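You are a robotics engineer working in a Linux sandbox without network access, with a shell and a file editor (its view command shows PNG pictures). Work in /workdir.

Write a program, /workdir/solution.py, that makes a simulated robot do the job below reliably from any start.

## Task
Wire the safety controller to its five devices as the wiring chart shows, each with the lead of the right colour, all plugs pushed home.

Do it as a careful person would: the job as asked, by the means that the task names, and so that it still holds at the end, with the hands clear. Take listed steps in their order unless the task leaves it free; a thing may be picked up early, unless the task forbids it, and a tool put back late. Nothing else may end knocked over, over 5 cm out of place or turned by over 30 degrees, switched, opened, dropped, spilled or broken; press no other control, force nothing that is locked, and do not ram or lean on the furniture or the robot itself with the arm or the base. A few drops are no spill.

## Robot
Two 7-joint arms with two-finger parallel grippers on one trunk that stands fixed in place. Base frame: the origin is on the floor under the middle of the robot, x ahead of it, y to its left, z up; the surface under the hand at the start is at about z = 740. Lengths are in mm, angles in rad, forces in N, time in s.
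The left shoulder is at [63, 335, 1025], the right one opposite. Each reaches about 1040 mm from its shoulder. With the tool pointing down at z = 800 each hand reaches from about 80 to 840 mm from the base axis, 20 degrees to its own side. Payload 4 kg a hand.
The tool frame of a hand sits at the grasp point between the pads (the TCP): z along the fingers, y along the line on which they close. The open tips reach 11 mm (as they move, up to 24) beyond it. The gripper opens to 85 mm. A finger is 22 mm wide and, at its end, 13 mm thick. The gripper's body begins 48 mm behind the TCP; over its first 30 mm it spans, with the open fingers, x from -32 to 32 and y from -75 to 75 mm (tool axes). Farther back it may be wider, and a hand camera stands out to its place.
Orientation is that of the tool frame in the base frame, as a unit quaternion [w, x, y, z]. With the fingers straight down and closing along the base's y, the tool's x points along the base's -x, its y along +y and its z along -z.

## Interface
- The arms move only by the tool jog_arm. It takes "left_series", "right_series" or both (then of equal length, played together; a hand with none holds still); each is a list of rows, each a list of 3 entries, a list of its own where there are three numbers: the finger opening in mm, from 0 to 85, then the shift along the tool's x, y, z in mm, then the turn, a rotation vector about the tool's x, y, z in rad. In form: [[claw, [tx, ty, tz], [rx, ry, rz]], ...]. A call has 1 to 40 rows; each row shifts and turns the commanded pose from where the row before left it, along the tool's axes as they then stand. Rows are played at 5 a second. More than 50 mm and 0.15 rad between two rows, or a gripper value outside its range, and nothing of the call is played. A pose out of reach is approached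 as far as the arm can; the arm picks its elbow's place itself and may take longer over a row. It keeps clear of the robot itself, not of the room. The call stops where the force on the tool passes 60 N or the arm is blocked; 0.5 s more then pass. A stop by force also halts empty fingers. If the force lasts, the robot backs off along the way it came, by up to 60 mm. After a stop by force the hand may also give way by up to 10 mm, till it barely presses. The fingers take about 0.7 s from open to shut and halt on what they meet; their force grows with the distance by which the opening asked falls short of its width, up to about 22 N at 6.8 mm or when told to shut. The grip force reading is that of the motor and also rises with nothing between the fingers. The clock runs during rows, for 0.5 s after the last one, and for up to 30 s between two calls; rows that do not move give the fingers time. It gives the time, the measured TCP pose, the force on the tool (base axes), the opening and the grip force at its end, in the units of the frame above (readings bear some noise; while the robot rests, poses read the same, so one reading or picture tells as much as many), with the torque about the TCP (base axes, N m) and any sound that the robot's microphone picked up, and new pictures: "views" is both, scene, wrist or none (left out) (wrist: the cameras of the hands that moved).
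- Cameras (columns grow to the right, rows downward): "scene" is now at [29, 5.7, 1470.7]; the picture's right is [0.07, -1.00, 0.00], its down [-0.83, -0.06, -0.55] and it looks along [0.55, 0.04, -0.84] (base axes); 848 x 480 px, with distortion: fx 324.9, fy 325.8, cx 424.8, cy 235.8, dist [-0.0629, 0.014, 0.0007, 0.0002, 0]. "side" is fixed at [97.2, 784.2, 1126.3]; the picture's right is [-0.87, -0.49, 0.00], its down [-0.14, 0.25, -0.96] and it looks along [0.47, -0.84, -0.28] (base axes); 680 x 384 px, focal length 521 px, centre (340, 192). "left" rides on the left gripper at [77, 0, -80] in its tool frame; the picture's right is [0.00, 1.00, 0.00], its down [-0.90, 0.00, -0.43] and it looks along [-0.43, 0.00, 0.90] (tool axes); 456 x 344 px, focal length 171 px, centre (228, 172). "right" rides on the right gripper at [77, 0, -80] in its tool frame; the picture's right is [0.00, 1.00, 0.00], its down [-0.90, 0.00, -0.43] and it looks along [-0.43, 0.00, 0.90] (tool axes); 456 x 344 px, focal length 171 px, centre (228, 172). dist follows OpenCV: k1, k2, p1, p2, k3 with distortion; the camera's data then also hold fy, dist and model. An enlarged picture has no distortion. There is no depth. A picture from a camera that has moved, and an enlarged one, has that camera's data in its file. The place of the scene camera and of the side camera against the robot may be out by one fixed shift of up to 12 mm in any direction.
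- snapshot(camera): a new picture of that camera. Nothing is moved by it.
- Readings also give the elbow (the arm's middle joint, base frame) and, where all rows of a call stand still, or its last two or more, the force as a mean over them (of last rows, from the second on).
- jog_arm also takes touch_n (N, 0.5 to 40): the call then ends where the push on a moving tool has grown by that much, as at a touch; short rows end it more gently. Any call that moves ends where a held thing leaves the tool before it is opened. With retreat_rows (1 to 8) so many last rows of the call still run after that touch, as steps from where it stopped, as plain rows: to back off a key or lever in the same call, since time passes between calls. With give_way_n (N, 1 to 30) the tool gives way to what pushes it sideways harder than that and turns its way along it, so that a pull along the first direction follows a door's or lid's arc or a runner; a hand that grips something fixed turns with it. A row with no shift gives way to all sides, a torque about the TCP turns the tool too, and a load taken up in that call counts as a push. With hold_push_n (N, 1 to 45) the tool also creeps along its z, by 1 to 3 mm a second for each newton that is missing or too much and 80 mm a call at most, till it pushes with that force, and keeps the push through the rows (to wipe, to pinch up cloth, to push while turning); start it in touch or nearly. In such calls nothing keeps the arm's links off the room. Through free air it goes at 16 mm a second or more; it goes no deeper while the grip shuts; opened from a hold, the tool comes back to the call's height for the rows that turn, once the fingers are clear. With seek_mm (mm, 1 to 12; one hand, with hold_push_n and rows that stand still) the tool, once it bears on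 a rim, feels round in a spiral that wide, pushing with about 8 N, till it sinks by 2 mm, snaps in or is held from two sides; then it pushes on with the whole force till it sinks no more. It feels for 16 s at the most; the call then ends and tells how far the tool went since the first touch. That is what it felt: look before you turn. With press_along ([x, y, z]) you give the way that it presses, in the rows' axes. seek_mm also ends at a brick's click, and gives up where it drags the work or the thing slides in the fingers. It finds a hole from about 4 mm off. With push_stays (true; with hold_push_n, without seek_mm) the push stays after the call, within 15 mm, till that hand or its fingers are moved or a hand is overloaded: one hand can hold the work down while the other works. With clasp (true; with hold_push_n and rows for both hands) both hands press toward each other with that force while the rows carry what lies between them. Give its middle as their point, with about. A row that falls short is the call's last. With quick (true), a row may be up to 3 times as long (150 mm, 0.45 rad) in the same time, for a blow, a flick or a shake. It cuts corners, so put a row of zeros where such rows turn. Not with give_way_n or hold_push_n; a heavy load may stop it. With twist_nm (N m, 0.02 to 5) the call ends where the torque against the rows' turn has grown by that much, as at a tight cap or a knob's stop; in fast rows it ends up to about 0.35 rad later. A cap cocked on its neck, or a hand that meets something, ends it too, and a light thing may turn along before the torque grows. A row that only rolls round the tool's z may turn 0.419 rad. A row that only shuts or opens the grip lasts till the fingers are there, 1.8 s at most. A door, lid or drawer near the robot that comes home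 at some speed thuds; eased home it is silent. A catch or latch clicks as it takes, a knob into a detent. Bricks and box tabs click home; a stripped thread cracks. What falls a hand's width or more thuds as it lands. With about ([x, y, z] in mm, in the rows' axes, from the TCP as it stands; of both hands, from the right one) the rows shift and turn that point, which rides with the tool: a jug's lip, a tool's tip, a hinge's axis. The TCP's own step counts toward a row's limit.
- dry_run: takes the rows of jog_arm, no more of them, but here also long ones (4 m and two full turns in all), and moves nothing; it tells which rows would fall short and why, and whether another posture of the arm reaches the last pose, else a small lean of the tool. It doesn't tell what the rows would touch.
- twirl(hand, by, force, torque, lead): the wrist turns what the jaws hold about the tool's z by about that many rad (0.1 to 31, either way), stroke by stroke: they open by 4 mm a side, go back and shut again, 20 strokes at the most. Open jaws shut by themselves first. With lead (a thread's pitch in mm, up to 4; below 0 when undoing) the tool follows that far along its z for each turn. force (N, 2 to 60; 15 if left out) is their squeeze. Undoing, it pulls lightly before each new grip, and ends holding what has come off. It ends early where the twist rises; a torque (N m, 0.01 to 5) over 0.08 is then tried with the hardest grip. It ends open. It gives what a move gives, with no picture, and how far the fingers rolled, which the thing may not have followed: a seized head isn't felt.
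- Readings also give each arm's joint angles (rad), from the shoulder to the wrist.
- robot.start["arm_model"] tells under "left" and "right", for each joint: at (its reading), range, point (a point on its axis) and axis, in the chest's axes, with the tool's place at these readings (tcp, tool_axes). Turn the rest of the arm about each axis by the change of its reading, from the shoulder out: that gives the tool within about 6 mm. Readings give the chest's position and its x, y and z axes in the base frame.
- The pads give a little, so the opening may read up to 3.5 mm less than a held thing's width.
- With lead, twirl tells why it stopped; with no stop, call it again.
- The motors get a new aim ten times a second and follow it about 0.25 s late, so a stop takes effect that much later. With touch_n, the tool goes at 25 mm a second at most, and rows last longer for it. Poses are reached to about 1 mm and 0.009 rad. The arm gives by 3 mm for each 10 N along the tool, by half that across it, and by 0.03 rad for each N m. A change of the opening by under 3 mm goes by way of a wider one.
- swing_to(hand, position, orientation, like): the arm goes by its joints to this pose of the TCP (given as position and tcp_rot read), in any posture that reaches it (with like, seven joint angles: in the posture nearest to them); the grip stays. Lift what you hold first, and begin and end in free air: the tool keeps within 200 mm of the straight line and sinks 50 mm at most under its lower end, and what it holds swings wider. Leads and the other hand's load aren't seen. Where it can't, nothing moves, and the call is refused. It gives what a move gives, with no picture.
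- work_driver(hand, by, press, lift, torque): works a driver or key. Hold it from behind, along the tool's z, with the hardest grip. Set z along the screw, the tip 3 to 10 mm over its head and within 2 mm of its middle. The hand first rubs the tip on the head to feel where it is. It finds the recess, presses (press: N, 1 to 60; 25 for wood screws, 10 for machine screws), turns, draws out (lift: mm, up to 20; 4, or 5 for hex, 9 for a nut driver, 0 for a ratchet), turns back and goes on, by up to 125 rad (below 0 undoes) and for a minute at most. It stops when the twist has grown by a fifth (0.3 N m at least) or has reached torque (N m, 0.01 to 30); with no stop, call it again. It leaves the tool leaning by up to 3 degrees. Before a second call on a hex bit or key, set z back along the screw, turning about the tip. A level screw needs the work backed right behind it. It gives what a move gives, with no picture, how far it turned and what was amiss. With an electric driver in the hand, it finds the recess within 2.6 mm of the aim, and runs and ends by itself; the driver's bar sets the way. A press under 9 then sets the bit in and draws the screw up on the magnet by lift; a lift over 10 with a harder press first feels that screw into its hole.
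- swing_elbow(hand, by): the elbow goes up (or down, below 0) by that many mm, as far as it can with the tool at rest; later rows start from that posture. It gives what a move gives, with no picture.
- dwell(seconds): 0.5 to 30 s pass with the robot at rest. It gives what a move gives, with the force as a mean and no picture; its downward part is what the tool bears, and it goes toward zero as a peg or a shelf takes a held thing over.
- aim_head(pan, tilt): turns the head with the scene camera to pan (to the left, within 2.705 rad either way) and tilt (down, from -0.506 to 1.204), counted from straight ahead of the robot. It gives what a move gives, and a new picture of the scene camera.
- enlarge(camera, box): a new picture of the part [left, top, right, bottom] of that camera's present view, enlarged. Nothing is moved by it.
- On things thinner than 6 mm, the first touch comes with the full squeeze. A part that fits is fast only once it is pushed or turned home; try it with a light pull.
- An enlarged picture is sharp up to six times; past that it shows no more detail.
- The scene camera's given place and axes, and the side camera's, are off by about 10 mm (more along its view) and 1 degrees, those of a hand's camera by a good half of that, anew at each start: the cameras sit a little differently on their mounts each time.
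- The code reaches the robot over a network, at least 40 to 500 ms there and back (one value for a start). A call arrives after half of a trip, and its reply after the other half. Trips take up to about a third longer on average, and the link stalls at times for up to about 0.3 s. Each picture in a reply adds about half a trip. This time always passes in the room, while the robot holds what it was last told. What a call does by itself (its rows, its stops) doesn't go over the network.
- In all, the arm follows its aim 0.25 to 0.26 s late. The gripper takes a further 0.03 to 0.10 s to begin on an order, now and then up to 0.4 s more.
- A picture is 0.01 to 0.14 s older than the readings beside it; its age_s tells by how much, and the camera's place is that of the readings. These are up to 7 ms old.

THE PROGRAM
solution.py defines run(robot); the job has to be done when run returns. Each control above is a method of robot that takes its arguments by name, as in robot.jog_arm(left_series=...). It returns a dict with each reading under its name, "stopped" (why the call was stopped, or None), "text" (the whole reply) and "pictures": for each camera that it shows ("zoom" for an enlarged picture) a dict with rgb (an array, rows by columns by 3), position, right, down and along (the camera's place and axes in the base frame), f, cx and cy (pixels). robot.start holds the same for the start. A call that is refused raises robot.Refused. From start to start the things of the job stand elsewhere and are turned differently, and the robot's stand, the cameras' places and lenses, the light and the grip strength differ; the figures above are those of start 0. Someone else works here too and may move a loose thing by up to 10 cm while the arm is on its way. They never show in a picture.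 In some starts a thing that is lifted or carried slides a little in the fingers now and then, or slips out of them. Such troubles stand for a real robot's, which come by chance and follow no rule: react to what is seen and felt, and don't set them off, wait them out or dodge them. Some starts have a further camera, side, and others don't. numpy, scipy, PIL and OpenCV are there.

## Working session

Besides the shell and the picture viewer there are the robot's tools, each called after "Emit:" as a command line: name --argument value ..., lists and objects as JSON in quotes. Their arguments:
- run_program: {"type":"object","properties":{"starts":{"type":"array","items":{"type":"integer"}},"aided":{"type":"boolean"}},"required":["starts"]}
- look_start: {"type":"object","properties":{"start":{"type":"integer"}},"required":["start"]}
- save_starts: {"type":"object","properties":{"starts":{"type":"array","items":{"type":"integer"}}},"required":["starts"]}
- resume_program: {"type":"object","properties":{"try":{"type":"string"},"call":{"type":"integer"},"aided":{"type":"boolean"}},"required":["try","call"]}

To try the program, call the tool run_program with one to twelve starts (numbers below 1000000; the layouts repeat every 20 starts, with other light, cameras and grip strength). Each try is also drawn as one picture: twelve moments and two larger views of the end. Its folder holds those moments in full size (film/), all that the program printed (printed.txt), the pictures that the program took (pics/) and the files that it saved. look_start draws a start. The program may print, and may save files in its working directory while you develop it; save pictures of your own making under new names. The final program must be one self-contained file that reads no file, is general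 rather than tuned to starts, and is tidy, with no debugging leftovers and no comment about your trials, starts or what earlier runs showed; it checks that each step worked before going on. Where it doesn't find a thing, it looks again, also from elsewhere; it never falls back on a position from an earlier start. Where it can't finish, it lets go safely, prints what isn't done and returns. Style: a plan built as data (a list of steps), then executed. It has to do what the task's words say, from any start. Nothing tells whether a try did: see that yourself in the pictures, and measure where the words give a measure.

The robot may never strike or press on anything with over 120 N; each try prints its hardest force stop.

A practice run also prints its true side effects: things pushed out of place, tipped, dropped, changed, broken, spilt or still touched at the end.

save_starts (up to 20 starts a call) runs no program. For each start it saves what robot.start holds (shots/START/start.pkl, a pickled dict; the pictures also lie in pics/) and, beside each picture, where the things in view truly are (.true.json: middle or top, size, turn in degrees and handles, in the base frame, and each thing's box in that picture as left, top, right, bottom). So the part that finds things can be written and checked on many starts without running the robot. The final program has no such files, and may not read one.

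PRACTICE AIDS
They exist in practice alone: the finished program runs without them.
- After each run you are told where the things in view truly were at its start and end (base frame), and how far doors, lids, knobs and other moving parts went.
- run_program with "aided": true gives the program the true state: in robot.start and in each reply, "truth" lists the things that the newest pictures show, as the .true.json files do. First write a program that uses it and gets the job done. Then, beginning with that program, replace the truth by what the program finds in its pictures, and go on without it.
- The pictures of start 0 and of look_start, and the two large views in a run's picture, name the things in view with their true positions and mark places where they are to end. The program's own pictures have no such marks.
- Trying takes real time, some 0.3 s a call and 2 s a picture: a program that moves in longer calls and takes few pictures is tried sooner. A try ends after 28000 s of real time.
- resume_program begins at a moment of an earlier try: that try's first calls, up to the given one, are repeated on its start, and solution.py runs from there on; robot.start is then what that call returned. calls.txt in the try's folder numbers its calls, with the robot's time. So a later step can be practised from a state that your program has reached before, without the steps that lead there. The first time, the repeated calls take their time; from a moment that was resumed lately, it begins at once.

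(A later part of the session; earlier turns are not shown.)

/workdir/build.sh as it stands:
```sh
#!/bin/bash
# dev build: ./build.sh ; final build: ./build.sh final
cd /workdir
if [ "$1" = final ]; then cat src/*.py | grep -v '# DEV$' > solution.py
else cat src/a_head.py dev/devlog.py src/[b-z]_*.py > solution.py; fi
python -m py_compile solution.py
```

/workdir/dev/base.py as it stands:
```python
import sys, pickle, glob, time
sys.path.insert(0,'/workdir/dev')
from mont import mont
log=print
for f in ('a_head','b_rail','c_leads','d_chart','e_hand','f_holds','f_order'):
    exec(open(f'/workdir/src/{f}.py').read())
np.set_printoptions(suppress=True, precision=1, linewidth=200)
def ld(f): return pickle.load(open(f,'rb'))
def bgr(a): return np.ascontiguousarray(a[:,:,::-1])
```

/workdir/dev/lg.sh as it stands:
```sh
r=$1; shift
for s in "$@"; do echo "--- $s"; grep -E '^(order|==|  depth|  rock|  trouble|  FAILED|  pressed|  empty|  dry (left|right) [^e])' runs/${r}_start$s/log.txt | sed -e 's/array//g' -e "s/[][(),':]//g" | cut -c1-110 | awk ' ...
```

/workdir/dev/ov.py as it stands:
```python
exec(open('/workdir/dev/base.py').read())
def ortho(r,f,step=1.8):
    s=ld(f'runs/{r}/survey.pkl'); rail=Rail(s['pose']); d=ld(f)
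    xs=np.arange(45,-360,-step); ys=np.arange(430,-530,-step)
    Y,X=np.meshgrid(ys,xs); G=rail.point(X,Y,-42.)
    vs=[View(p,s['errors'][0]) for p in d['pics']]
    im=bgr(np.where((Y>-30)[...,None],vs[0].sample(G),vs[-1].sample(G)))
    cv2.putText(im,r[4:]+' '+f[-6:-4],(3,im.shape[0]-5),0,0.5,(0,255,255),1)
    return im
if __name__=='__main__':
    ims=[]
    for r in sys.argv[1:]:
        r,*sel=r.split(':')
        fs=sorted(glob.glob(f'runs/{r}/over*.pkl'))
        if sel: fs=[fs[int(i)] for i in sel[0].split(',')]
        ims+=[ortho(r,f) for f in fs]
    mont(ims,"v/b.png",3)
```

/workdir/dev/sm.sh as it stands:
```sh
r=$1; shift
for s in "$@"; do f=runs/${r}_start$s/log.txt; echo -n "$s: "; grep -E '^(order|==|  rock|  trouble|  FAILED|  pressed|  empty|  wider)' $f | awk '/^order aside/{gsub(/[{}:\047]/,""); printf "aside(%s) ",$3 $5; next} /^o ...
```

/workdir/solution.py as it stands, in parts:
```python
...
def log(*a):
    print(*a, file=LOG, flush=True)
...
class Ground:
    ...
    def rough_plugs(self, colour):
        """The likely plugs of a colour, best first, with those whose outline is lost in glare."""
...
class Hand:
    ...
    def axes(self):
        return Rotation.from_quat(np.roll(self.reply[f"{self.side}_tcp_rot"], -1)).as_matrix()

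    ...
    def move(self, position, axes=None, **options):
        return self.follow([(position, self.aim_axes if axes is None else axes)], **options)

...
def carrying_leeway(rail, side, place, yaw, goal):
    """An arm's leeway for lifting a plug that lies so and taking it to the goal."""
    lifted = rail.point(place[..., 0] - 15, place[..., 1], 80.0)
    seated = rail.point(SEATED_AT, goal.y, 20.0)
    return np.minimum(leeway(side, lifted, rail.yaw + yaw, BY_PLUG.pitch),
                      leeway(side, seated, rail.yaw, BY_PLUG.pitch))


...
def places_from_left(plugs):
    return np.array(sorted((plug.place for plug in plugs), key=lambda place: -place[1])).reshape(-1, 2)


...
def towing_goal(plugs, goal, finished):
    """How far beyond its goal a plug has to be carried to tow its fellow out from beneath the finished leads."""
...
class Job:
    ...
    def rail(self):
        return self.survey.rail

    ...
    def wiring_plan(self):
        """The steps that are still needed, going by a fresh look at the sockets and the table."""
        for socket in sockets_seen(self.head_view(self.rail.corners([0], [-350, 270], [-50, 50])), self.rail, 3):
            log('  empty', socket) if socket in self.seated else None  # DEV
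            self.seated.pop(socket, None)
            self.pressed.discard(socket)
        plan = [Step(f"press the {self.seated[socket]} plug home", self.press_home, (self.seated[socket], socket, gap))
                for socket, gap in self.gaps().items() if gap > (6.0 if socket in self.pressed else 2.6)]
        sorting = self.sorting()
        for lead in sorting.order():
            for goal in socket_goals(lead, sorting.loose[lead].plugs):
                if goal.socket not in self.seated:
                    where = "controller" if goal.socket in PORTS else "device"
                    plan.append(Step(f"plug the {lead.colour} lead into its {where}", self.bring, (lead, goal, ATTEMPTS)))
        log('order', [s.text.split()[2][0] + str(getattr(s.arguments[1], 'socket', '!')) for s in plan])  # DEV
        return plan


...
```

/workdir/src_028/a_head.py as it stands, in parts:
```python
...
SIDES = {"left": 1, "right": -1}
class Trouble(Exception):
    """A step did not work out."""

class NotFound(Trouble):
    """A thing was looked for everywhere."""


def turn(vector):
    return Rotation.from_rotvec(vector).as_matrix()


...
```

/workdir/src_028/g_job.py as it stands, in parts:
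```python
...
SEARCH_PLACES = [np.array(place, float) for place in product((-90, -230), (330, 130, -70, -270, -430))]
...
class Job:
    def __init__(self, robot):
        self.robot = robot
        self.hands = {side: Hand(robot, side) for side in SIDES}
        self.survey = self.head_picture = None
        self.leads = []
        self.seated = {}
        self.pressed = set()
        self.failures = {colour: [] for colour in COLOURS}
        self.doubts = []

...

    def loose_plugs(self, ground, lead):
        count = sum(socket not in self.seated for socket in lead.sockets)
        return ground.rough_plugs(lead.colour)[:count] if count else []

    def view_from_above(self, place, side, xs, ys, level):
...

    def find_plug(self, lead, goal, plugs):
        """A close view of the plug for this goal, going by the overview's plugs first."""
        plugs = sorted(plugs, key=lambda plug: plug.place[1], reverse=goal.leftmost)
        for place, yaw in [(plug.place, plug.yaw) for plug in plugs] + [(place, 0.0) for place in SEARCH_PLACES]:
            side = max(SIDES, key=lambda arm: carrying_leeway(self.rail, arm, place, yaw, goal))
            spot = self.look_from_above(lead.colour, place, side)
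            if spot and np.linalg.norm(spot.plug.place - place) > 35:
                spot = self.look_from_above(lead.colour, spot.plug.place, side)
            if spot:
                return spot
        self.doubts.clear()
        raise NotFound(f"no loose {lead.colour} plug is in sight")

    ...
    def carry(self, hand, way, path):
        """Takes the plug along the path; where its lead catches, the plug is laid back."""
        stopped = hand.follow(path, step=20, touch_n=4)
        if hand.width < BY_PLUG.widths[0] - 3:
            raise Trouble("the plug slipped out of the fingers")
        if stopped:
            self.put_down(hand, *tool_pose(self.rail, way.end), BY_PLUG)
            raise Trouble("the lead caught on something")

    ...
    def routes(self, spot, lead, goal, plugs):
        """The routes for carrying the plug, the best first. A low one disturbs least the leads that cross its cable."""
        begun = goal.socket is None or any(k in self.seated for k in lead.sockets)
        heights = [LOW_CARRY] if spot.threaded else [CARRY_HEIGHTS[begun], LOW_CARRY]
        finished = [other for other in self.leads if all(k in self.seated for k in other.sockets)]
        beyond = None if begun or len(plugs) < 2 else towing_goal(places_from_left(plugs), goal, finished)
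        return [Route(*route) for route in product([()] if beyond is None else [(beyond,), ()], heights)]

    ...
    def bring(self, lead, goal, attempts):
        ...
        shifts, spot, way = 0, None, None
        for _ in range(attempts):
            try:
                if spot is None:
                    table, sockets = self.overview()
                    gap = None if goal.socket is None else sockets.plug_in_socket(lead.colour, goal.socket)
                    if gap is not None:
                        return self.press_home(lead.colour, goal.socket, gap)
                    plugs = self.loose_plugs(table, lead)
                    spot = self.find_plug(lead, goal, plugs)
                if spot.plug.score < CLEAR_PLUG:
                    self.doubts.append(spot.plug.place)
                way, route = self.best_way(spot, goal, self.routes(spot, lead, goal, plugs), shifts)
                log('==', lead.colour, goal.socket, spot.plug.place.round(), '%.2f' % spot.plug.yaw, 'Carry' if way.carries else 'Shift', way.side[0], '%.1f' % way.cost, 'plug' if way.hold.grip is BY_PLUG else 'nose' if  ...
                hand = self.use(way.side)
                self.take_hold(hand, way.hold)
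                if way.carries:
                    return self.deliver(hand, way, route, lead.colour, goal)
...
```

```bash
cd /workdir && python - <<'EOF'
p='src/a_head.py'; s=open(p).read()
s=s.replace('''class NotFound(Trouble):
    """A thing was looked for everywhere."""
''','''class NotFound(Trouble):
    """A thing was looked for everywhere."""


class Slipped(Trouble):
    """A thing that was well held left the fingers."""
''')
open(p,'w').write(s)
p='src/g_job.py'; s=open(p).read()
s=s.replace('raise Trouble("the plug slipped out of the fingers")','raise Slipped("the plug slipped out of the fingers")')
s=s.replace('''                if way:
                    self.failures''','''                if way and not isinstance(trouble, Slipped):
                    self.failures''')
s=s.replace('''    def loose_plugs(self, ground, lead):
        count = sum(socket not in self.seated for socket in lead.sockets)
        return ground.rough_plugs(lead.colour)[:count] if count else []
''','''    def loose_count(self, lead):
        return sum(socket not in self.seated for socket in lead.sockets)

    def loose_plugs(self, ground, lead):
        return ground.rough_plugs(lead.colour)[:self.loose_count(lead)] if self.loose_count(lead) else []
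''')
old=s[s.index('    def find_plug(self, lead, goal, plugs):'):s.index('            side = max(SIDES, key=lambda arm: carrying_leeway(')]
new='''    def places_to_look(self, lead, goal, plugs):
        """Of the overview's likeliest plugs the one on the goal's side, till none is left; then all over the table."""
        while plugs:
            plug = (max if goal.leftmost else min)(plugs[:self.loose_count(lead)], key=lambda plug: plug.place[1])
            plugs = [other for other in plugs if other is not plug]
            yield plug.place, plug.yaw
        yield from ((place, 0.0) for place in SEARCH_PLACES)

    def find_plug(self, lead, goal, plugs):
        """A close view of the plug for this goal."""
        for place, yaw in self.places_to_look(lead, goal, plugs):
'''
s=s.replace(old,new)
s=s.replace('''                    plugs = self.loose_plugs(table, lead)
                    spot = self.find_plug''','''                    plugs = table.rough_plugs(lead.colour)[:4]
                    spot = self.find_plug''')
s=s.replace('towing_goal(places_from_left(plugs), goal, finished)','towing_goal(places_from_left(plugs[:2]), goal, finished)')
open(p,'w').write(s)
EOF
./build.sh; grep -n "loose_count\|loose_plugs" solution.py
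```

```text
1141:    def loose_count(self, lead):
1144:    def loose_plugs(self, ground, lead):
1145:        return ground.rough_plugs(lead.colour)[:self.loose_count(lead)] if self.loose_count(lead) else []
1202:            plug = (max if goal.leftmost else min)(plugs[:self.loose_count(lead)], key=lambda plug: plug.place[1])
1420:        return Sorting(self.leads, {lead: lying(table, self.loose_plugs(table, lead)) for lead in self.leads}, table)
```

```bash
cd /workdir && ./build.sh && sed -i 's/else 2.6)\]/else -9.0)]/' solution.py && cat >> solution.py <<'EOF'

_push = Job.push_home
HALF = {3: 10.0, 7: 12.5}
def push_home(self, hand, socket):
    if socket in HALF:
        hand.move(hand.aim + HALF.pop(socket) * self.rail.axes[:, 0], step=1, touch_n=4)
        log('  half', socket)
        return True
    return _push(self, hand, socket)
Job.push_home = push_home
EOF
grep -n "else -9" solution.py
```

```text
1436:                for socket, gap in self.gaps().items() if gap > (6.0 if socket in self.pressed else -9.0)]
```

Emit:
run_program --starts '[139]'

```text
start 139: the program ran to its end; ended at 1208 s after 462 calls; force stops 0; side effects: none; picture: runs/029_start139/film.png
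truly, at the start (base frame, mm): red lead middle [350.0, 174.0, 745.0]; red plug middle [440.0, 259.0, 748.0], turned -62.0 degrees; red plug middle [480.0, 213.0, 748.0], turned -67.0 degrees; yellow lead middle [355.0, 17.0, 743.0]; yellow plug middle [484.0, 30.0, 748.0], turned -98.0 degrees; yellow plug middle [476.0, -30.0, 748.0], turned -98.0 degrees; green lead middle [331.0, -207.0, 743.0]; green plug middle [460.0, -208.0, 748.0], turned -104.0 degrees; green plug middle [446.0, -266.0, 748.0], turned -104.0 degrees; blue lead middle [362.0, 124.0, 743.0]; blue plug middle [487.0, 157.0, 748.0], turned -84.0 degrees; blue plug middle [489.0, 98.0, 748.0], turned -88.0 degrees; white lead middle [418.0, -124.0, 743.0]; white plug middle [545.0, -99.0, 748.0], turned -92.0 degrees; white plug middle [543.0, -159.0, 748.0], turned -92.0 degrees; wiring chart middle [762.0, 47.0, 913.0], turned -90.0 degrees
truly, at the end (base frame, mm): red lead middle [454.0, 146.0, 765.0]; red plug middle [577.0, 185.0, 790.0], turned -90.0 degrees; red plug middle [577.0, 102.0, 790.0], turned -90.0 degrees; yellow lead middle [461.0, 165.0, 769.0]; yellow plug middle [577.0, 265.0, 790.0], turned -89.0 degrees; yellow plug middle [577.0, 66.0, 790.0], turned -89.0 degrees; green lead middle [467.0, -88.0, 769.0]; green plug middle [577.0, 30.0, 790.0], turned -90.0 degrees; green plug middle [577.0, -205.0, 790.0], turned -90.0 degrees; blue lead middle [456.0, -61.0, 765.0]; blue plug middle [577.0, -6.0, 790.0], turned -90.0 degrees; blue plug middle [577.0, -125.0, 791.0], turned -90.0 degrees; white lead middle [469.0, -163.0, 767.0]; white plug middle [577.0, -42.0, 790.0], turned -89.0 degrees; white plug middle [577.0, -285.0, 790.0], turned -90.0 degrees
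All five leads are wired and their plugs are home.
1207.0
```

```bash
cd /workdir && ./build.sh; f=runs/029_start139/log.txt; grep -E 'gaps|half|pressed|empty|depth|rock|trouble|FAILED|^order' $f | sed -e 's/np.float64//g' | cut -c1-150 | tail -32; grep -A1 pressed $f | grep -v pressed | cut -c1-170 | grep -v '^--'
```

```text
  half 7
  depth [16.6  0.   1.9] True
  depth [17.3  0.1  1.2] True
  depth [16.8  0.5  1.1] True
  depth [17.7  0.6  1.2] True
  half 3
  depth [18.9  0.8  0.9] True
  depth [17.1  0.2  0.7] True
  depth [18.6  0.6  1.1] True
  depth [18.6  0.5  1.3] True
  empty 7
  gaps {0: (0.0), 1: (-0.5), 2: (0.5), 3: None, 4: (1.0), 5: (0.0), 6: (-1.0), 8: (-1.0), 9: (1.0)}
order ['y!', 'r!', 'r!', 'g!', 'b!', 'w!', 'g!', 'w!', 'b7']
  pressed yellow 0 0.0
  pressed red 1 -0.5
  pressed red 2 0.5
  pressed green 4 1.0
  pressed blue 5 0.0
  pressed white 6 -1.0
  pressed green 8 -1.0
  pressed white 9 1.0
  depth [16.9  0.6  1.1] True
  empty 3
  gaps {0: (-0.5), 1: (0.0), 2: (1.0), 4: (1.5), 5: (0.0), 6: (-1.0), 7: (-1.0), 8: (0.0), 9: (1.0)}
order ['b!', 'y3']
  pressed blue 7 -1.0
  depth [17.7  0.2  1.1] True
  gaps {0: (-0.5), 1: (0.0), 2: (1.0), 3: (0.5), 4: (1.5), 5: (0.0), 6: (-1.0), 7: (-0.5), 8: (0.0), 9: (0.5)}
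order ['y!']
  pressed yellow 3 0.5
  gaps {0: (0.0), 1: (0.5), 2: (0.5), 3: (1.0), 4: (1.5), 5: (0.0), 6: (-1.0), 7: (-0.5), 8: (-0.5), 9: (1.0)}
order []
      left t 749.8 p [569.3 264.7 803.7] F [-0.6, 0.4, 0.3] w 15.8 stopped in row 5 (left hand): the force on the tool changed by as much as was asked; the commanded pose
      left t 768.9 p [568.9 184.9 805.8] F [0.4, 1.7, 0.1] w 15.9 stopped in row 5 (left hand): the force on the tool changed by as much as was asked; the commanded pose 
      left t 788.2 p [567.6 101.6 804.2] F [0.5, 1.4, 0.5] w 16.1 stopped in row 6 (left hand): the force on the tool changed by as much as was asked; the commanded pose 
      left t 807.1 p [567.4  30.1 805.4] F [0.3, 2.6, 0.1] w 16.1 stopped in row 6 (left hand): the force on the tool changed by as much as was asked; the commanded pose 
      left t 826.3 p [568.   -6.2 804. ] F [0.3, 1.9, -0.4] w 16.2 stopped in row 6 (left hand): the force on the tool changed by as much as was asked; the commanded pose
      right t 851.9 p [569.8 -42.3 804.3] F [0.8, 2.8, -0.4] w 16.0 stopped in row 4 (right hand): the force on the tool changed by as much as was asked; the commanded po
      right t 871.2 p [ 569.  -205.4  804.8] F [-0.7, 2.2, -0.4] w 16.2 stopped in row 4 (right hand): the force on the tool changed by as much as was asked; the commande
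      right t 890.3 p [ 567.5 -285.2  804.8] F [-1.0, 0.8, 0.2] w 15.9 stopped in row 5 (right hand): the force on the tool changed by as much as was asked; the commanded
      right t 1029.3 p [ 570.1 -125.1  805. ] F [-0.3, 0.4, -0.4] w 16.1 stopped in row 4 (right hand): the force on the tool changed by as much as was asked; the command
      left t 1173.3 p [568.1  65.7 804.2] F [0.4, 0.0, 0.1] w 16.0 stopped in row 5 (left hand): the force on the tool changed by as much as was asked; the commanded pose
```

```bash
cd /workdir && ./build.sh && rm -rf src_030 && cp -r src src_030 && grep -c "else 2.6" solution.py
```

```text
1
```

Emit:
run_program --starts '[155,175,166,140,144,147,150,151,152,156]'

```text
start 155: the program ran to its end; ended at 840 s after 311 calls; force stops 0; side effects: none; picture: runs/030_start155/film.png
truly, at the start (base frame, mm): red lead middle [438.0, 325.0, 743.0]; red plug middle [562.0, 365.0, 748.0], turned -85.0 degrees; red plug middle [567.0, 305.0, 748.0], turned -85.0 degrees; yellow lead middle [401.0, 68.0, 744.0]; yellow plug middle [535.0, 72.0, 748.0], turned -97.0 degrees; yellow plug middle [515.0, 19.0, 748.0], turned -99.0 degrees; green lead middle [323.0, -153.0, 742.0]; green plug middle [453.0, -149.0, 748.0], turned -102.0 degrees; green plug middle [440.0, -208.0, 748.0], turned -102.0 degrees; blue lead middle [408.0, 84.0, 744.0]; blue plug middle [490.0, 185.0, 748.0], turned -56.0 degrees; blue plug middle [526.0, 137.0, 748.0], turned -52.0 degrees; white lead middle [362.0, -25.0, 743.0]; white plug middle [492.0, -23.0, 748.0], turned -103.0 degrees; white plug middle [479.0, -81.0, 748.0], turned -103.0 degrees
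truly, at the end (base frame, mm): red lead middle [503.0, 194.0, 768.0]; red plug middle [627.0, 235.0, 791.0], turned -90.0 degrees; red plug middle [627.0, 152.0, 791.0], turned -90.0 degrees; yellow lead middle [533.0, 173.0, 773.0]; yellow plug middle [627.0, 315.0, 790.0], turned -90.0 degrees; yellow plug middle [627.0, 116.0, 789.0], turned -90.0 degrees; green lead middle [517.0, -37.0, 768.0]; green plug middle [627.0, 80.0, 791.0], turned -89.0 degrees; green plug middle [627.0, -155.0, 791.0], turned -90.0 degrees; blue lead middle [510.0, 7.0, 764.0]; blue plug middle [627.0, 44.0, 790.0], turned -90.0 degrees; blue plug middle [627.0, -75.0, 790.0], turned -90.0 degrees; white lead middle [519.0, -112.0, 767.0]; white plug middle [627.0, 8.0, 790.0], turned -90.0 degrees; white plug middle [627.0, -235.0, 791.0], turned -90.0 degrees
All five leads are wired and their plugs are home.
839.0

start 175: the program ran to its end; ended at 863 s after 326 calls; force stops 0; side effects: none; picture: runs/030_start175/film.png
truly, at the start (base frame, mm): red lead middle [438.0, 325.0, 743.0]; red plug middle [562.0, 365.0, 748.0], turned -85.0 degrees; red plug middle [567.0, 305.0, 748.0], turned -85.0 degrees; yellow lead middle [401.0, 68.0, 744.0]; yellow plug middle [535.0, 72.0, 748.0], turned -97.0 degrees; yellow plug middle [515.0, 19.0, 748.0], turned -99.0 degrees; green lead middle [323.0, -153.0, 742.0]; green plug middle [453.0, -149.0, 748.0], turned -102.0 degrees; green plug middle [440.0, -208.0, 748.0], turned -102.0 degrees; blue lead middle [408.0, 84.0, 744.0]; blue plug middle [490.0, 185.0, 748.0], turned -56.0 degrees; blue plug middle [526.0, 137.0, 748.0], turned -52.0 degrees; white lead middle [362.0, -25.0, 743.0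]; white plug middle [492.0, -23.0, 748.0], turned -103.0 degrees; white plug middle [479.0, -81.0, 748.0], turned -103.0 degrees; wiring chart middle [806.0, 40.0, 913.0], turned -90.0 degrees
truly, at the end (base frame, mm): red lead middle [503.0, 192.0, 767.0]; red plug middle [627.0, 235.0, 790.0], turned -90.0 degrees; red plug middle [627.0, 152.0, 790.0], turned -90.0 degrees; yellow lead middle [546.0, 164.0, 776.0]; yellow plug middle [627.0, 315.0, 790.0], turned -89.0 degrees; yellow plug middle [626.0, 116.0, 790.0], turned -88.0 degrees; green lead middle [517.0, -36.0, 768.0]; green plug middle [627.0, 80.0, 790.0], turned -90.0 degrees; green plug middle [627.0, -155.0, 790.0], turned -90.0 degrees; blue lead middle [507.0, -5.0, 763.0]; blue plug middle [627.0, 44.0, 790.0], turned -90.0 degrees; blue plug middle [627.0, -74.0, 790.0], turned -91.0 degrees; white lead middle [519.0, -112.0, 768.0]; white plug middle [627.0, 8.0, 790.0], turned -90.0 degrees; white plug middle [627.0, -235.0, 791.0], turned -90.0 degrees
blue 5 the fingers closed to 0.0 mm
All five leads are wired and their plugs are home.
862.7

start 166: the program ran to its end; ended at 1321 s after 517 calls; force stops 0; side effects: none; picture: runs/030_start166/film.png
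truly, at the start (base frame, mm): red lead middle [489.0, 92.0, 744.0]; red plug middle [586.0, 174.0, 748.0], turned -70.0 degrees; red plug middle [617.0, 122.0, 748.0], turned -60.0 degrees; yellow lead middle [518.0, -95.0, 743.0]; yellow plug middle [643.0, -60.0, 748.0], turned -88.0 degrees; yellow plug middle [645.0, -120.0, 748.0], turned -88.0 degrees; green lead middle [361.0, -305.0, 740.0]; green plug middle [486.0, -291.0, 748.0], turned -98.0 degrees; green plug middle [485.0, -350.0, 748.0], turned -97.0 degrees; blue lead middle [459.0, 51.0, 743.0]; blue plug middle [589.0, 50.0, 748.0], turned -102.0 degrees; blue plug middle [575.0, -7.0, 748.0], turned -104.0 degrees; white lead middle [397.0, -225.0, 743.0]; white plug middle [519.0, -174.0, 748.0], turned -80.0 degrees; white plug middle [523.0, -233.0, 748.0], turned -84.0 degrees
truly, at the end (base frame, mm): red lead middle [567.0, 15.0, 766.0]; red plug middle [677.0, 85.0, 790.0], turned -89.0 degrees; red plug middle [677.0, 2.0, 790.0], turned -90.0 degrees; yellow lead middle [578.0, 33.0, 766.0]; yellow plug middle [677.0, 165.0, 790.0], turned -90.0 degrees; yellow plug middle [677.0, -34.0, 790.0], turned -19.0 degrees; green lead middle [594.0, -195.0, 779.0]; green plug middle [677.0, -305.0, 790.0], turned 90.0 degrees; green plug middle [677.0, -70.0, 791.0], turned -158.0 degrees; blue lead middle [575.0, -116.0, 766.0]; blue plug middle [677.0, -105.0, 790.0], turned -91.0 degrees; blue plug middle [677.0, -224.0, 790.0], turned -91.0 degrees; white lead middle [595.0, -259.0, 768.0]; white plug middle [677.0, -384.0, 790.0], turned -91.0 degrees; white plug middle [677.0, -142.0, 790.0], turned 116.0 degrees
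yellow 3 the plug slipped out of the fingers
white 6 the fingers closed to 0.0 mm
white 6 a finger landed on something
white 6 the fingers closed to 0.3 mm
white 6 a finger landed on something
green 4 the fingers closed to 1.4 mm
green 4 a finger landed on something
green 4 the fingers closed to 0.0 mm
All five leads are wired and their plugs are home.
1320.8

start 140: the program ran to its end; ended at 843 s after 301 calls; force stops 0; side effects: none; picture: runs/030_start140/film.png
truly, at the start (base frame, mm): red lead middle [451.0, 255.0, 743.0]; red plug middle [540.0, 349.0, 748.0], turned -57.0 degrees; red plug middle [574.0, 299.0, 748.0], turned -55.0 degrees; yellow lead middle [420.0, 104.0, 743.0]; yellow plug middle [544.0, 140.0, 748.0], turned -87.0 degrees; yellow plug middle [547.0, 80.0, 748.0], turned -87.0 degrees; green lead middle [405.0, -91.0, 744.0]; green plug middle [525.0, -140.0, 748.0], turned -125.0 degrees; green plug middle [491.0, -189.0, 748.0], turned -124.0 degrees; blue lead middle [408.0, 240.0, 745.0]; blue plug middle [539.0, 241.0, 748.0], turned -98.0 degrees; blue plug middle [524.0, 184.0, 748.0], turned -101.0 degrees; white lead middle [357.0, -65.0, 745.0]; white plug middle [465.0, 20.0, 748.0], turned -64.0 degrees; white plug middle [477.0, -43.0, 748.0], turned -65.0 degrees; wiring chart middle [806.0, 90.0, 913.0], turned -90.0 degrees
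truly, at the end (base frame, mm): red lead middle [504.0, 246.0, 766.0]; red plug middle [627.0, 285.0, 791.0], turned -90.0 degrees; red plug middle [627.0, 202.0, 790.0], turned -90.0 degrees; yellow lead middle [511.0, 266.0, 770.0]; yellow plug middle [627.0, 365.0, 791.0], turned -90.0 degrees; yellow plug middle [627.0, 166.0, 791.0], turned -90.0 degrees; green lead middle [517.0, 13.0, 767.0]; green plug middle [627.0, 130.0, 790.0], turned -90.0 degrees; green plug middle [627.0, -105.0, 790.0], turned -90.0 degrees; blue lead middle [506.0, 34.0, 763.0]; blue plug middle [627.0, 94.0, 790.0], turned -90.0 degrees; blue plug middle [627.0, -25.0, 790.0], turned -90.0 degrees; white lead middle [542.0, -57.0, 774.0]; white plug middle [627.0, -184.0, 791.0], turned -92.0 degrees; white plug middle [627.0, 58.0, 791.0], turned -149.0 degrees
All five leads are wired and their plugs are home.
842.8

start 144: the program ran to its end; ended at 769 s after 273 calls; force stops 0; side effects: none; picture: runs/030_start144/film.png
truly, at the start (base frame, mm): red lead middle [493.0, 304.0, 743.0]; red plug middle [610.0, 361.0, 748.0], turned -78.0 degrees; red plug middle [623.0, 302.0, 748.0], turned -78.0 degrees; yellow lead middle [466.0, -10.0, 743.0]; yellow plug middle [558.0, 81.0, 748.0], turned -59.0 degrees; yellow plug middle [589.0, 29.0, 748.0], turned -59.0 degrees; green lead middle [446.0, -224.0, 744.0]; green plug middle [571.0, -193.0, 748.0], turned -90.0 degrees; green plug middle [573.0, -252.0, 748.0], turned -89.0 degrees; blue lead middle [435.0, 149.0, 743.0]; blue plug middle [558.0, 190.0, 748.0], turned -85.0 degrees; blue plug middle [563.0, 130.0, 748.0], turned -85.0 degrees; white lead middle [491.0, -158.0, 744.0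]; white plug middle [591.0, -76.0, 748.0], turned -64.0 degrees; white plug middle [617.0, -130.0, 748.0], turned -64.0 degrees
truly, at the end (base frame, mm): red lead middle [554.0, 196.0, 766.0]; red plug middle [677.0, 235.0, 791.0], turned -90.0 degrees; red plug middle [677.0, 152.0, 790.0], turned -90.0 degrees; yellow lead middle [561.0, 214.0, 769.0]; yellow plug middle [677.0, 315.0, 789.0], turned -90.0 degrees; yellow plug middle [677.0, 116.0, 791.0], turned -90.0 degrees; green lead middle [567.0, -40.0, 769.0]; green plug middle [677.0, 80.0, 791.0], turned -90.0 degrees; green plug middle [677.0, -155.0, 791.0], turned -90.0 degrees; blue lead middle [556.0, -16.0, 764.0]; blue plug middle [677.0, 44.0, 791.0], turned -90.0 degrees; blue plug middle [677.0, -75.0, 790.0], turned -90.0 degrees; white lead middle [579.0, -98.0, 770.0]; white plug middle [677.0, 8.0, 790.0], turned -90.0 degrees; white plug middle [677.0, -235.0, 790.0], turned -90.0 degrees
All five leads are wired and their plugs are home.
768.4

start 147: the program ran to its end; ended at 699 s after 253 calls; force stops 0; side effects: none; picture: runs/030_start147/film.png
truly, at the start (base frame, mm): red lead middle [334.0, 223.0, 743.0]; red plug middle [453.0, 277.0, 748.0], turned -79.0 degrees; red plug middle [464.0, 218.0, 748.0], turned -79.0 degrees; yellow lead middle [374.0, -50.0, 743.0]; yellow plug middle [491.0, 6.0, 748.0], turned -78.0 degrees; yellow plug middle [504.0, -53.0, 748.0], turned -78.0 degrees; green lead middle [286.0, -265.0, 743.0]; green plug middle [405.0, -207.0, 748.0], turned -78.0 degrees; green plug middle [413.0, -271.0, 748.0], turned -73.0 degrees; blue lead middle [390.0, 55.0, 743.0]; blue plug middle [507.0, 110.0, 748.0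], turned -78.0 degrees; blue plug middle [520.0, 51.0, 748.0], turned -78.0 degrees; white lead middle [414.0, -257.0, 743.0]; white plug middle [507.0, -167.0, 748.0], turned -59.0 degrees; white plug middle [538.0, -219.0, 748.0], turned -60.0 degrees; wiring chart middle [756.0, 17.0, 913.0], turned -91.0 degrees
truly, at the end (base frame, mm): red lead middle [454.0, 147.0, 766.0]; red plug middle [577.0, 185.0, 791.0], turned -90.0 degrees; red plug middle [577.0, 102.0, 790.0], turned -90.0 degrees; yellow lead middle [461.0, 166.0, 770.0]; yellow plug middle [577.0, 265.0, 791.0], turned -90.0 degrees; yellow plug middle [577.0, 66.0, 791.0], turned -91.0 degrees; green lead middle [466.0, -87.0, 769.0]; green plug middle [576.0, 30.0, 790.0], turned -90.0 degrees; green plug middle [577.0, -205.0, 790.0], turned -91.0 degrees; blue lead middle [456.0, -66.0, 764.0]; blue plug middle [577.0, -6.0, 790.0], turned -90.0 degrees; blue plug middle [577.0, -125.0, 790.0], turned -90.0 degrees; white lead middle [469.0, -163.0, 767.0]; white plug middle [577.0, -42.0, 791.0], turned -89.0 degrees; white plug middle [577.0, -285.0, 791.0], turned -89.0 degrees
All five leads are wired and their plugs are home.
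698.6

start 150: the program ran to its end; ended at 965 s after 322 calls; force stops 0; side effects: none; picture: runs/030_start150/film.png
truly, at the start (base frame, mm): red lead middle [389.0, 357.0, 743.0]; red plug middle [513.0, 397.0, 748.0], turned -85.0 degrees; red plug middle [518.0, 337.0, 748.0], turned -85.0 degrees; yellow lead middle [415.0, 86.0, 744.0]; yellow plug middle [544.0, 103.0, 748.0], turned -95.0 degrees; yellow plug middle [537.0, 44.0, 748.0], turned -96.0 degrees; green lead middle [394.0, -164.0, 743.0]; green plug middle [522.0, -141.0, 748.0], turned -93.0 degrees; green plug middle [519.0, -201.0, 748.0], turned -93.0 degrees; blue lead middle [418.0, 163.0, 743.0]; blue plug middle [509.0, 255.0, 748.0], turned -58.0 degrees; blue plug middle [542.0, 205.0, 748.0], turned -59.0 degrees; white lead middle [332.0, 68.0, 745.0]; white plug middle [459.0, 93.0, 748.0], turned -92.0 degrees; white plug middle [458.0, 32.0, 748.0], turned -93.0 degrees
truly, at the end (base frame, mm): red lead middle [453.0, 242.0, 768.0]; red plug middle [577.0, 285.0, 791.0], turned -90.0 degrees; red plug middle [577.0, 202.0, 790.0], turned -90.0 degrees; yellow lead middle [491.0, 216.0, 777.0]; yellow plug middle [576.0, 365.0, 790.0], turned -89.0 degrees; yellow plug middle [577.0, 166.0, 791.0], turned -89.0 degrees; green lead middle [468.0, 12.0, 765.0]; green plug middle [577.0, 130.0, 791.0], turned -89.0 degrees; green plug middle [577.0, -105.0, 791.0], turned -90.0 degrees; blue lead middle [457.0, 47.0, 767.0]; blue plug middle [577.0, 94.0, 791.0], turned -90.0 degrees; blue plug middle [577.0, -25.0, 791.0], turned -90.0 degrees; white lead middle [470.0, -60.0, 766.0]; white plug middle [577.0, 58.0, 790.0], turned -90.0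 degrees; white plug middle [577.0, -185.0, 791.0], turned -90.0 degrees
All five leads are wired and their plugs are home.
964.1

start 151: the program ran to its end; ended at 995 s after 330 calls; force stops 0; side effects: none; picture: runs/030_start151/film.png
truly, at the start (base frame, mm): red lead middle [352.0, 179.0, 743.0]; red plug middle [481.0, 176.0, 748.0], turned -105.0 degrees; red plug middle [467.0, 117.0, 748.0], turned -105.0 degrees; yellow lead middle [406.0, -8.0, 743.0]; yellow plug middle [531.0, -39.0, 748.0], turned -117.0 degrees; yellow plug middle [504.0, -93.0, 748.0], turned -117.0 degrees; green lead middle [445.0, -281.0, 743.0]; green plug middle [573.0, -263.0, 748.0], turned -95.0 degrees; green plug middle [567.0, -322.0, 748.0], turned -95.0 degrees; blue lead middle [465.0, 101.0, 743.0]; blue plug middle [594.0, 113.0, 748.0], turned -98.0 degrees; blue plug middle [586.0, 54.0, 748.0], turned -98.0 degrees; white lead middle [387.0, -187.0, 743.0]; white plug middle [509.0, -145.0, 748.0], turned -84.0 degrees; white plug middle [515.0, -205.0, 748.0], turned -84.0 degrees; wiring chart middle [806.0, -74.0, 913.0], turned -89.0 degrees
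truly, at the end (base frame, mm): red lead middle [504.0, 96.0, 765.0]; red plug middle [627.0, 135.0, 791.0], turned -90.0 degrees; red plug middle [627.0, 52.0, 790.0], turned -90.0 degrees; yellow lead middle [511.0, 115.0, 770.0]; yellow plug middle [627.0, 215.0, 791.0], turned -88.0 degrees; yellow plug middle [627.0, 17.0, 791.0], turned -91.0 degrees; green lead middle [516.0, -136.0, 770.0]; green plug middle [627.0, -20.0, 790.0], turned -90.0 degrees; green plug middle [627.0, -255.0, 791.0], turned -90.0 degrees; blue lead middle [505.0, -115.0, 765.0]; blue plug middle [627.0, -56.0, 791.0], turned -90.0 degrees; blue plug middle [627.0, -175.0, 790.0], turned -90.0 degrees; white lead middle [518.0, -212.0, 770.0]; white plug middle [627.0, -92.0, 791.0], turned -90.0 degrees; white plug middle [627.0, -335.0, 791.0], turned -90.0 degrees
All five leads are wired and their plugs are home.
994.1

start 152: the program ran to its end; ended at 887 s after 314 calls; force stops 0; side effects: none; picture: runs/030_start152/film.png
truly, at the start (base frame, mm): red lead middle [514.0, 354.0, 743.0]; red plug middle [643.0, 336.0, 748.0], turned -111.0 degrees; red plug middle [622.0, 280.0, 748.0], turned -111.0 degrees; yellow lead middle [489.0, 104.0, 745.0]; yellow plug middle [618.0, 89.0, 748.0], turned -111.0 degrees; yellow plug middle [597.0, 33.0, 748.0], turned -110.0 degrees; green lead middle [470.0, -179.0, 743.0]; green plug middle [600.0, -173.0, 748.0], turned -101.0 degrees; green plug middle [589.0, -232.0, 748.0], turned -101.0 degrees; blue lead middle [455.0, 131.0, 743.0]; blue plug middle [570.0, 194.0, 748.0], turned -77.0 degrees; blue plug middle [583.0, 135.0, 748.0], turned -78.0 degrees; white lead middle [418.0, -43.0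, 743.0]; white plug middle [522.0, 35.0, 748.0], turned -67.0 degrees; white plug middle [546.0, -20.0, 748.0], turned -66.0 degrees
truly, at the end (base frame, mm): red lead middle [554.0, 194.0, 766.0]; red plug middle [677.0, 235.0, 790.0], turned -90.0 degrees; red plug middle [677.0, 152.0, 790.0], turned -90.0 degrees; yellow lead middle [565.0, 199.0, 764.0]; yellow plug middle [676.0, 315.0, 789.0], turned -90.0 degrees; yellow plug middle [677.0, 116.0, 791.0], turned -91.0 degrees; green lead middle [568.0, -36.0, 766.0]; green plug middle [677.0, 80.0, 791.0], turned -90.0 degrees; green plug middle [677.0, -155.0, 791.0], turned -91.0 degrees; blue lead middle [581.0, 40.0, 769.0]; blue plug middle [677.0, 44.0, 790.0], turned -90.0 degrees; blue plug middle [677.0, -74.0, 790.0], turned -92.0 degrees; white lead middle [569.0, -111.0, 767.0]; white plug middle [677.0, 8.0, 791.0], turned -90.0 degrees; white plug middle [677.0, -235.0, 791.0], turned -90.0 degrees
All five leads are wired and their plugs are home.
886.3

start 156: the program ran to its end; ended at 829 s after 282 calls; force stops 0; side effects: none; picture: runs/030_start156/film.png
truly, at the start (base frame, mm): red lead middle [459.0, 211.0, 743.0]; red plug middle [583.0, 252.0, 748.0], turned -85.0 degrees; red plug middle [588.0, 193.0, 748.0], turned -85.0 degrees; yellow lead middle [422.0, -57.0, 746.0]; yellow plug middle [533.0, -8.0, 748.0], turned -84.0 degrees; yellow plug middle [560.0, -66.0, 748.0], turned -89.0 degrees; green lead middle [454.0, -285.0, 743.0]; green plug middle [582.0, -263.0, 748.0], turned -94.0 degrees; green plug middle [578.0, -323.0, 748.0], turned -94.0 degrees; blue lead middle [414.0, 89.0, 743.0]; blue plug middle [543.0, 109.0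, 748.0], turned -94.0 degrees; blue plug middle [538.0, 49.0, 748.0], turned -94.0 degrees; white lead middle [425.0, -79.0, 743.0]; white plug middle [553.0, -118.0, 748.0], turned -117.0 degrees; white plug middle [517.0, -166.0, 748.0], turned -118.0 degrees
truly, at the end (base frame, mm): red lead middle [504.0, 147.0, 766.0]; red plug middle [627.0, 185.0, 791.0], turned -90.0 degrees; red plug middle [627.0, 102.0, 790.0], turned -90.0 degrees; yellow lead middle [511.0, 164.0, 770.0]; yellow plug middle [627.0, 265.0, 790.0], turned -91.0 degrees; yellow plug middle [627.0, 67.0, 791.0], turned -91.0 degrees; green lead middle [517.0, -86.0, 770.0]; green plug middle [627.0, 30.0, 791.0], turned -90.0 degrees; green plug middle [627.0, -205.0, 791.0], turned -90.0 degrees; blue lead middle [506.0, -66.0, 765.0]; blue plug middle [627.0, -6.0, 790.0], turned -90.0 degrees; blue plug middle [627.0, -125.0, 790.0], turned -90.0 degrees; white lead middle [518.0, -162.0, 770.0]; white plug middle [627.0, -42.0, 791.0], turned -90.0 degrees; white plug middle [627.0, -285.0, 791.0], turned -90.0 degrees
All five leads are wired and their plugs are home.
828.0
```

```bash
cd /workdir; bash dev/sm.sh 030 155 175 166 140 144 147 150 151 152 156 | sed -e 's/\[wider[^]]*\]\]*//g' | tr -s ' '; bash dev/lg.sh 030 166 | grep -E 'white|green' | cut -c1-150; python dev/ov.py 030_start166:0,2,3,-12,-10,-8,-7,-5,-4,-3,-2,-1
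```

```text
155: aside(white) wa wa | y0 y3 b7~ b7 b5 g4 g8 r2~ r2 r1~ r1 w6 w9 | gaps -1.0 0.0 0.0 0.5 1.0 -0.5 -1.5 -1.0 -0.5 1.0 10 snap 
175: aside(white) wa wa | y0 y3 b7~ b7 b5 [fingers_closed] b5 g4 g8 r2~ r2 r1~ r1 w6 w9 | gaps -1.0 0.0 0.0 0.5 1.0 0.0 -1.0 -0.5 -1.0 -1.0 10 snap 
166: aside(white) wa wa | b7 b5 r2~ r2~ r2 r1 y0~ y0 y3~ y3~ y3 [plug_slipped] y3 w6~ [fingers_closed] w6 [finger_landed] w6~ [fingers_closed] w6~ [finger_landed] w6 w9~ w9 g4~ [fingers_closed] g4~ [finger_landed] g4~ [fingers_closed] g4~ g4 g8 | gaps 0.5 0.5 0.0 -0.5 0.5 1.0 -1.0 -0.5 0.5 0.0 10 snap 
140: aside(white) wa wa~ wa | b7 b5 r2 r1 y0 y3 g4 g8 w6~ w6 w9 RR| gaps 0.0 0.0 1.0 0.5 1.5 2.0 2.0 1.5 0.0 -1.0 10 snap 
144: aside(green) ga ga | w9 w6 b7 b5 r2 r1 y0 Ry3 g4 g8 | gaps 0.5 0.0 0.0 0.0 1.0 -0.5 0.0 -1.0 -0.5 0.0 10 snap 
147: aside() | b7 b5 r2 r1 y0 y3 g4 g8 w6 w9~ w9 | gaps 0.5 0.5 1.0 0.5 2.5 0.5 -1.0 0.0 0.0 1.5 10 snap 
150: aside(white) wa wa | y0 y3~ y3 g4 g8 w6 w9 b7~ b7 b5 r2~ r2 r1~ r1 | gaps 0.0 0.0 0.0 1.0 1.0 0.0 1.0 0.0 0.0 1.0 10 snap 
151: aside(redwhite) ra ra wa wa | b7 b5~ b5 r2 r1 y0 y3 g4 g8~ g8 w6 w9 | gaps 0.0 1.0 0.0 0.5 2.0 0.0 -0.5 0.0 -1.0 1.0 10 snap 
152: aside(white) wa wa | b7 b5 r2 r1~ r1 y0 RRRRRRRRRy3~ y3 g4 g8 w6 w9 | gaps 1.0 0.0 0.0 0.5 1.0 -0.5 -1.0 -1.5 -1.0 -0.5 10 snap 
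156: aside(white) wa wa | b7 b5 r2 r1 y0~ y0 y3 g4 g8 w6 w9 | gaps 0.0 0.0 0.5 1.0 1.0 0.0 0.0 -0.5 -0.5 0.5 10 snap 
 |order aside {white -395}
== white None -169. -164. 0.13 Carry r 0.1 plug 1.5 h160 
== white None -129. -144. 0.86 Carry r 0.7 plug 1.5 h160 |order b7 b5 r2 r1 y0 y3 w6 w9 g4 g8
== white 6 -327. -289. 2.38 Shift r 12.4 plug 6.5 50. 120. -2.00 | trouble the fingers closed to 0.0 mm
== white 6 -153. -394. -0.68 Carry r 24.0 plug 6.5 h120 | trouble a finger landed on something
== white 6 -155. -395. -0.70 Shift r 28.4 cable72 0.5 -70. 60. 0.70 | trouble the fingers closed to 0.3 mm
== white 6 -192. -362. 2.18 Shift r 47.5 plug 6.5 -20. 120. -1.09 | trouble a finger landed on something
== white 6 -124. -461. -0.60 Carry r 0.0 plug 1.5 h120 +
== white 9 -76. -306. -1.24 Shift r 4.4 cable52 0.5 -30. 20. 0.00
== white 9 -100. -284. -1.45 Carry r 0.0 plug 1.5 h160 +
== green 4 -162. -377. -1.49 Shift r 10.2 cable112 0.5 20. 30. 0.00 | trouble the fingers closed to 1.4 mm
== green 4 -162. -378. -1.49 Shift r 12.6 nose 1.5 30. 20. 0.00 | trouble a finger landed on something
== green 4 -162. -378. -1.49 Shift r 14.2 cable132 0.5 20. 0. 0.00 | trouble the fingers closed to 0.0 mm
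== green 4 -163. -378. -1.62 Shift r 13.6 cable82 0.5 30. 20. 0.00
== green 4 -142. -367. -1.73 Carry r 0.0 plug 1.5 h120 +
== green 8 -183. -319. -1.91 Carry r 0.0 plug 1.5 h160 + |order 
```

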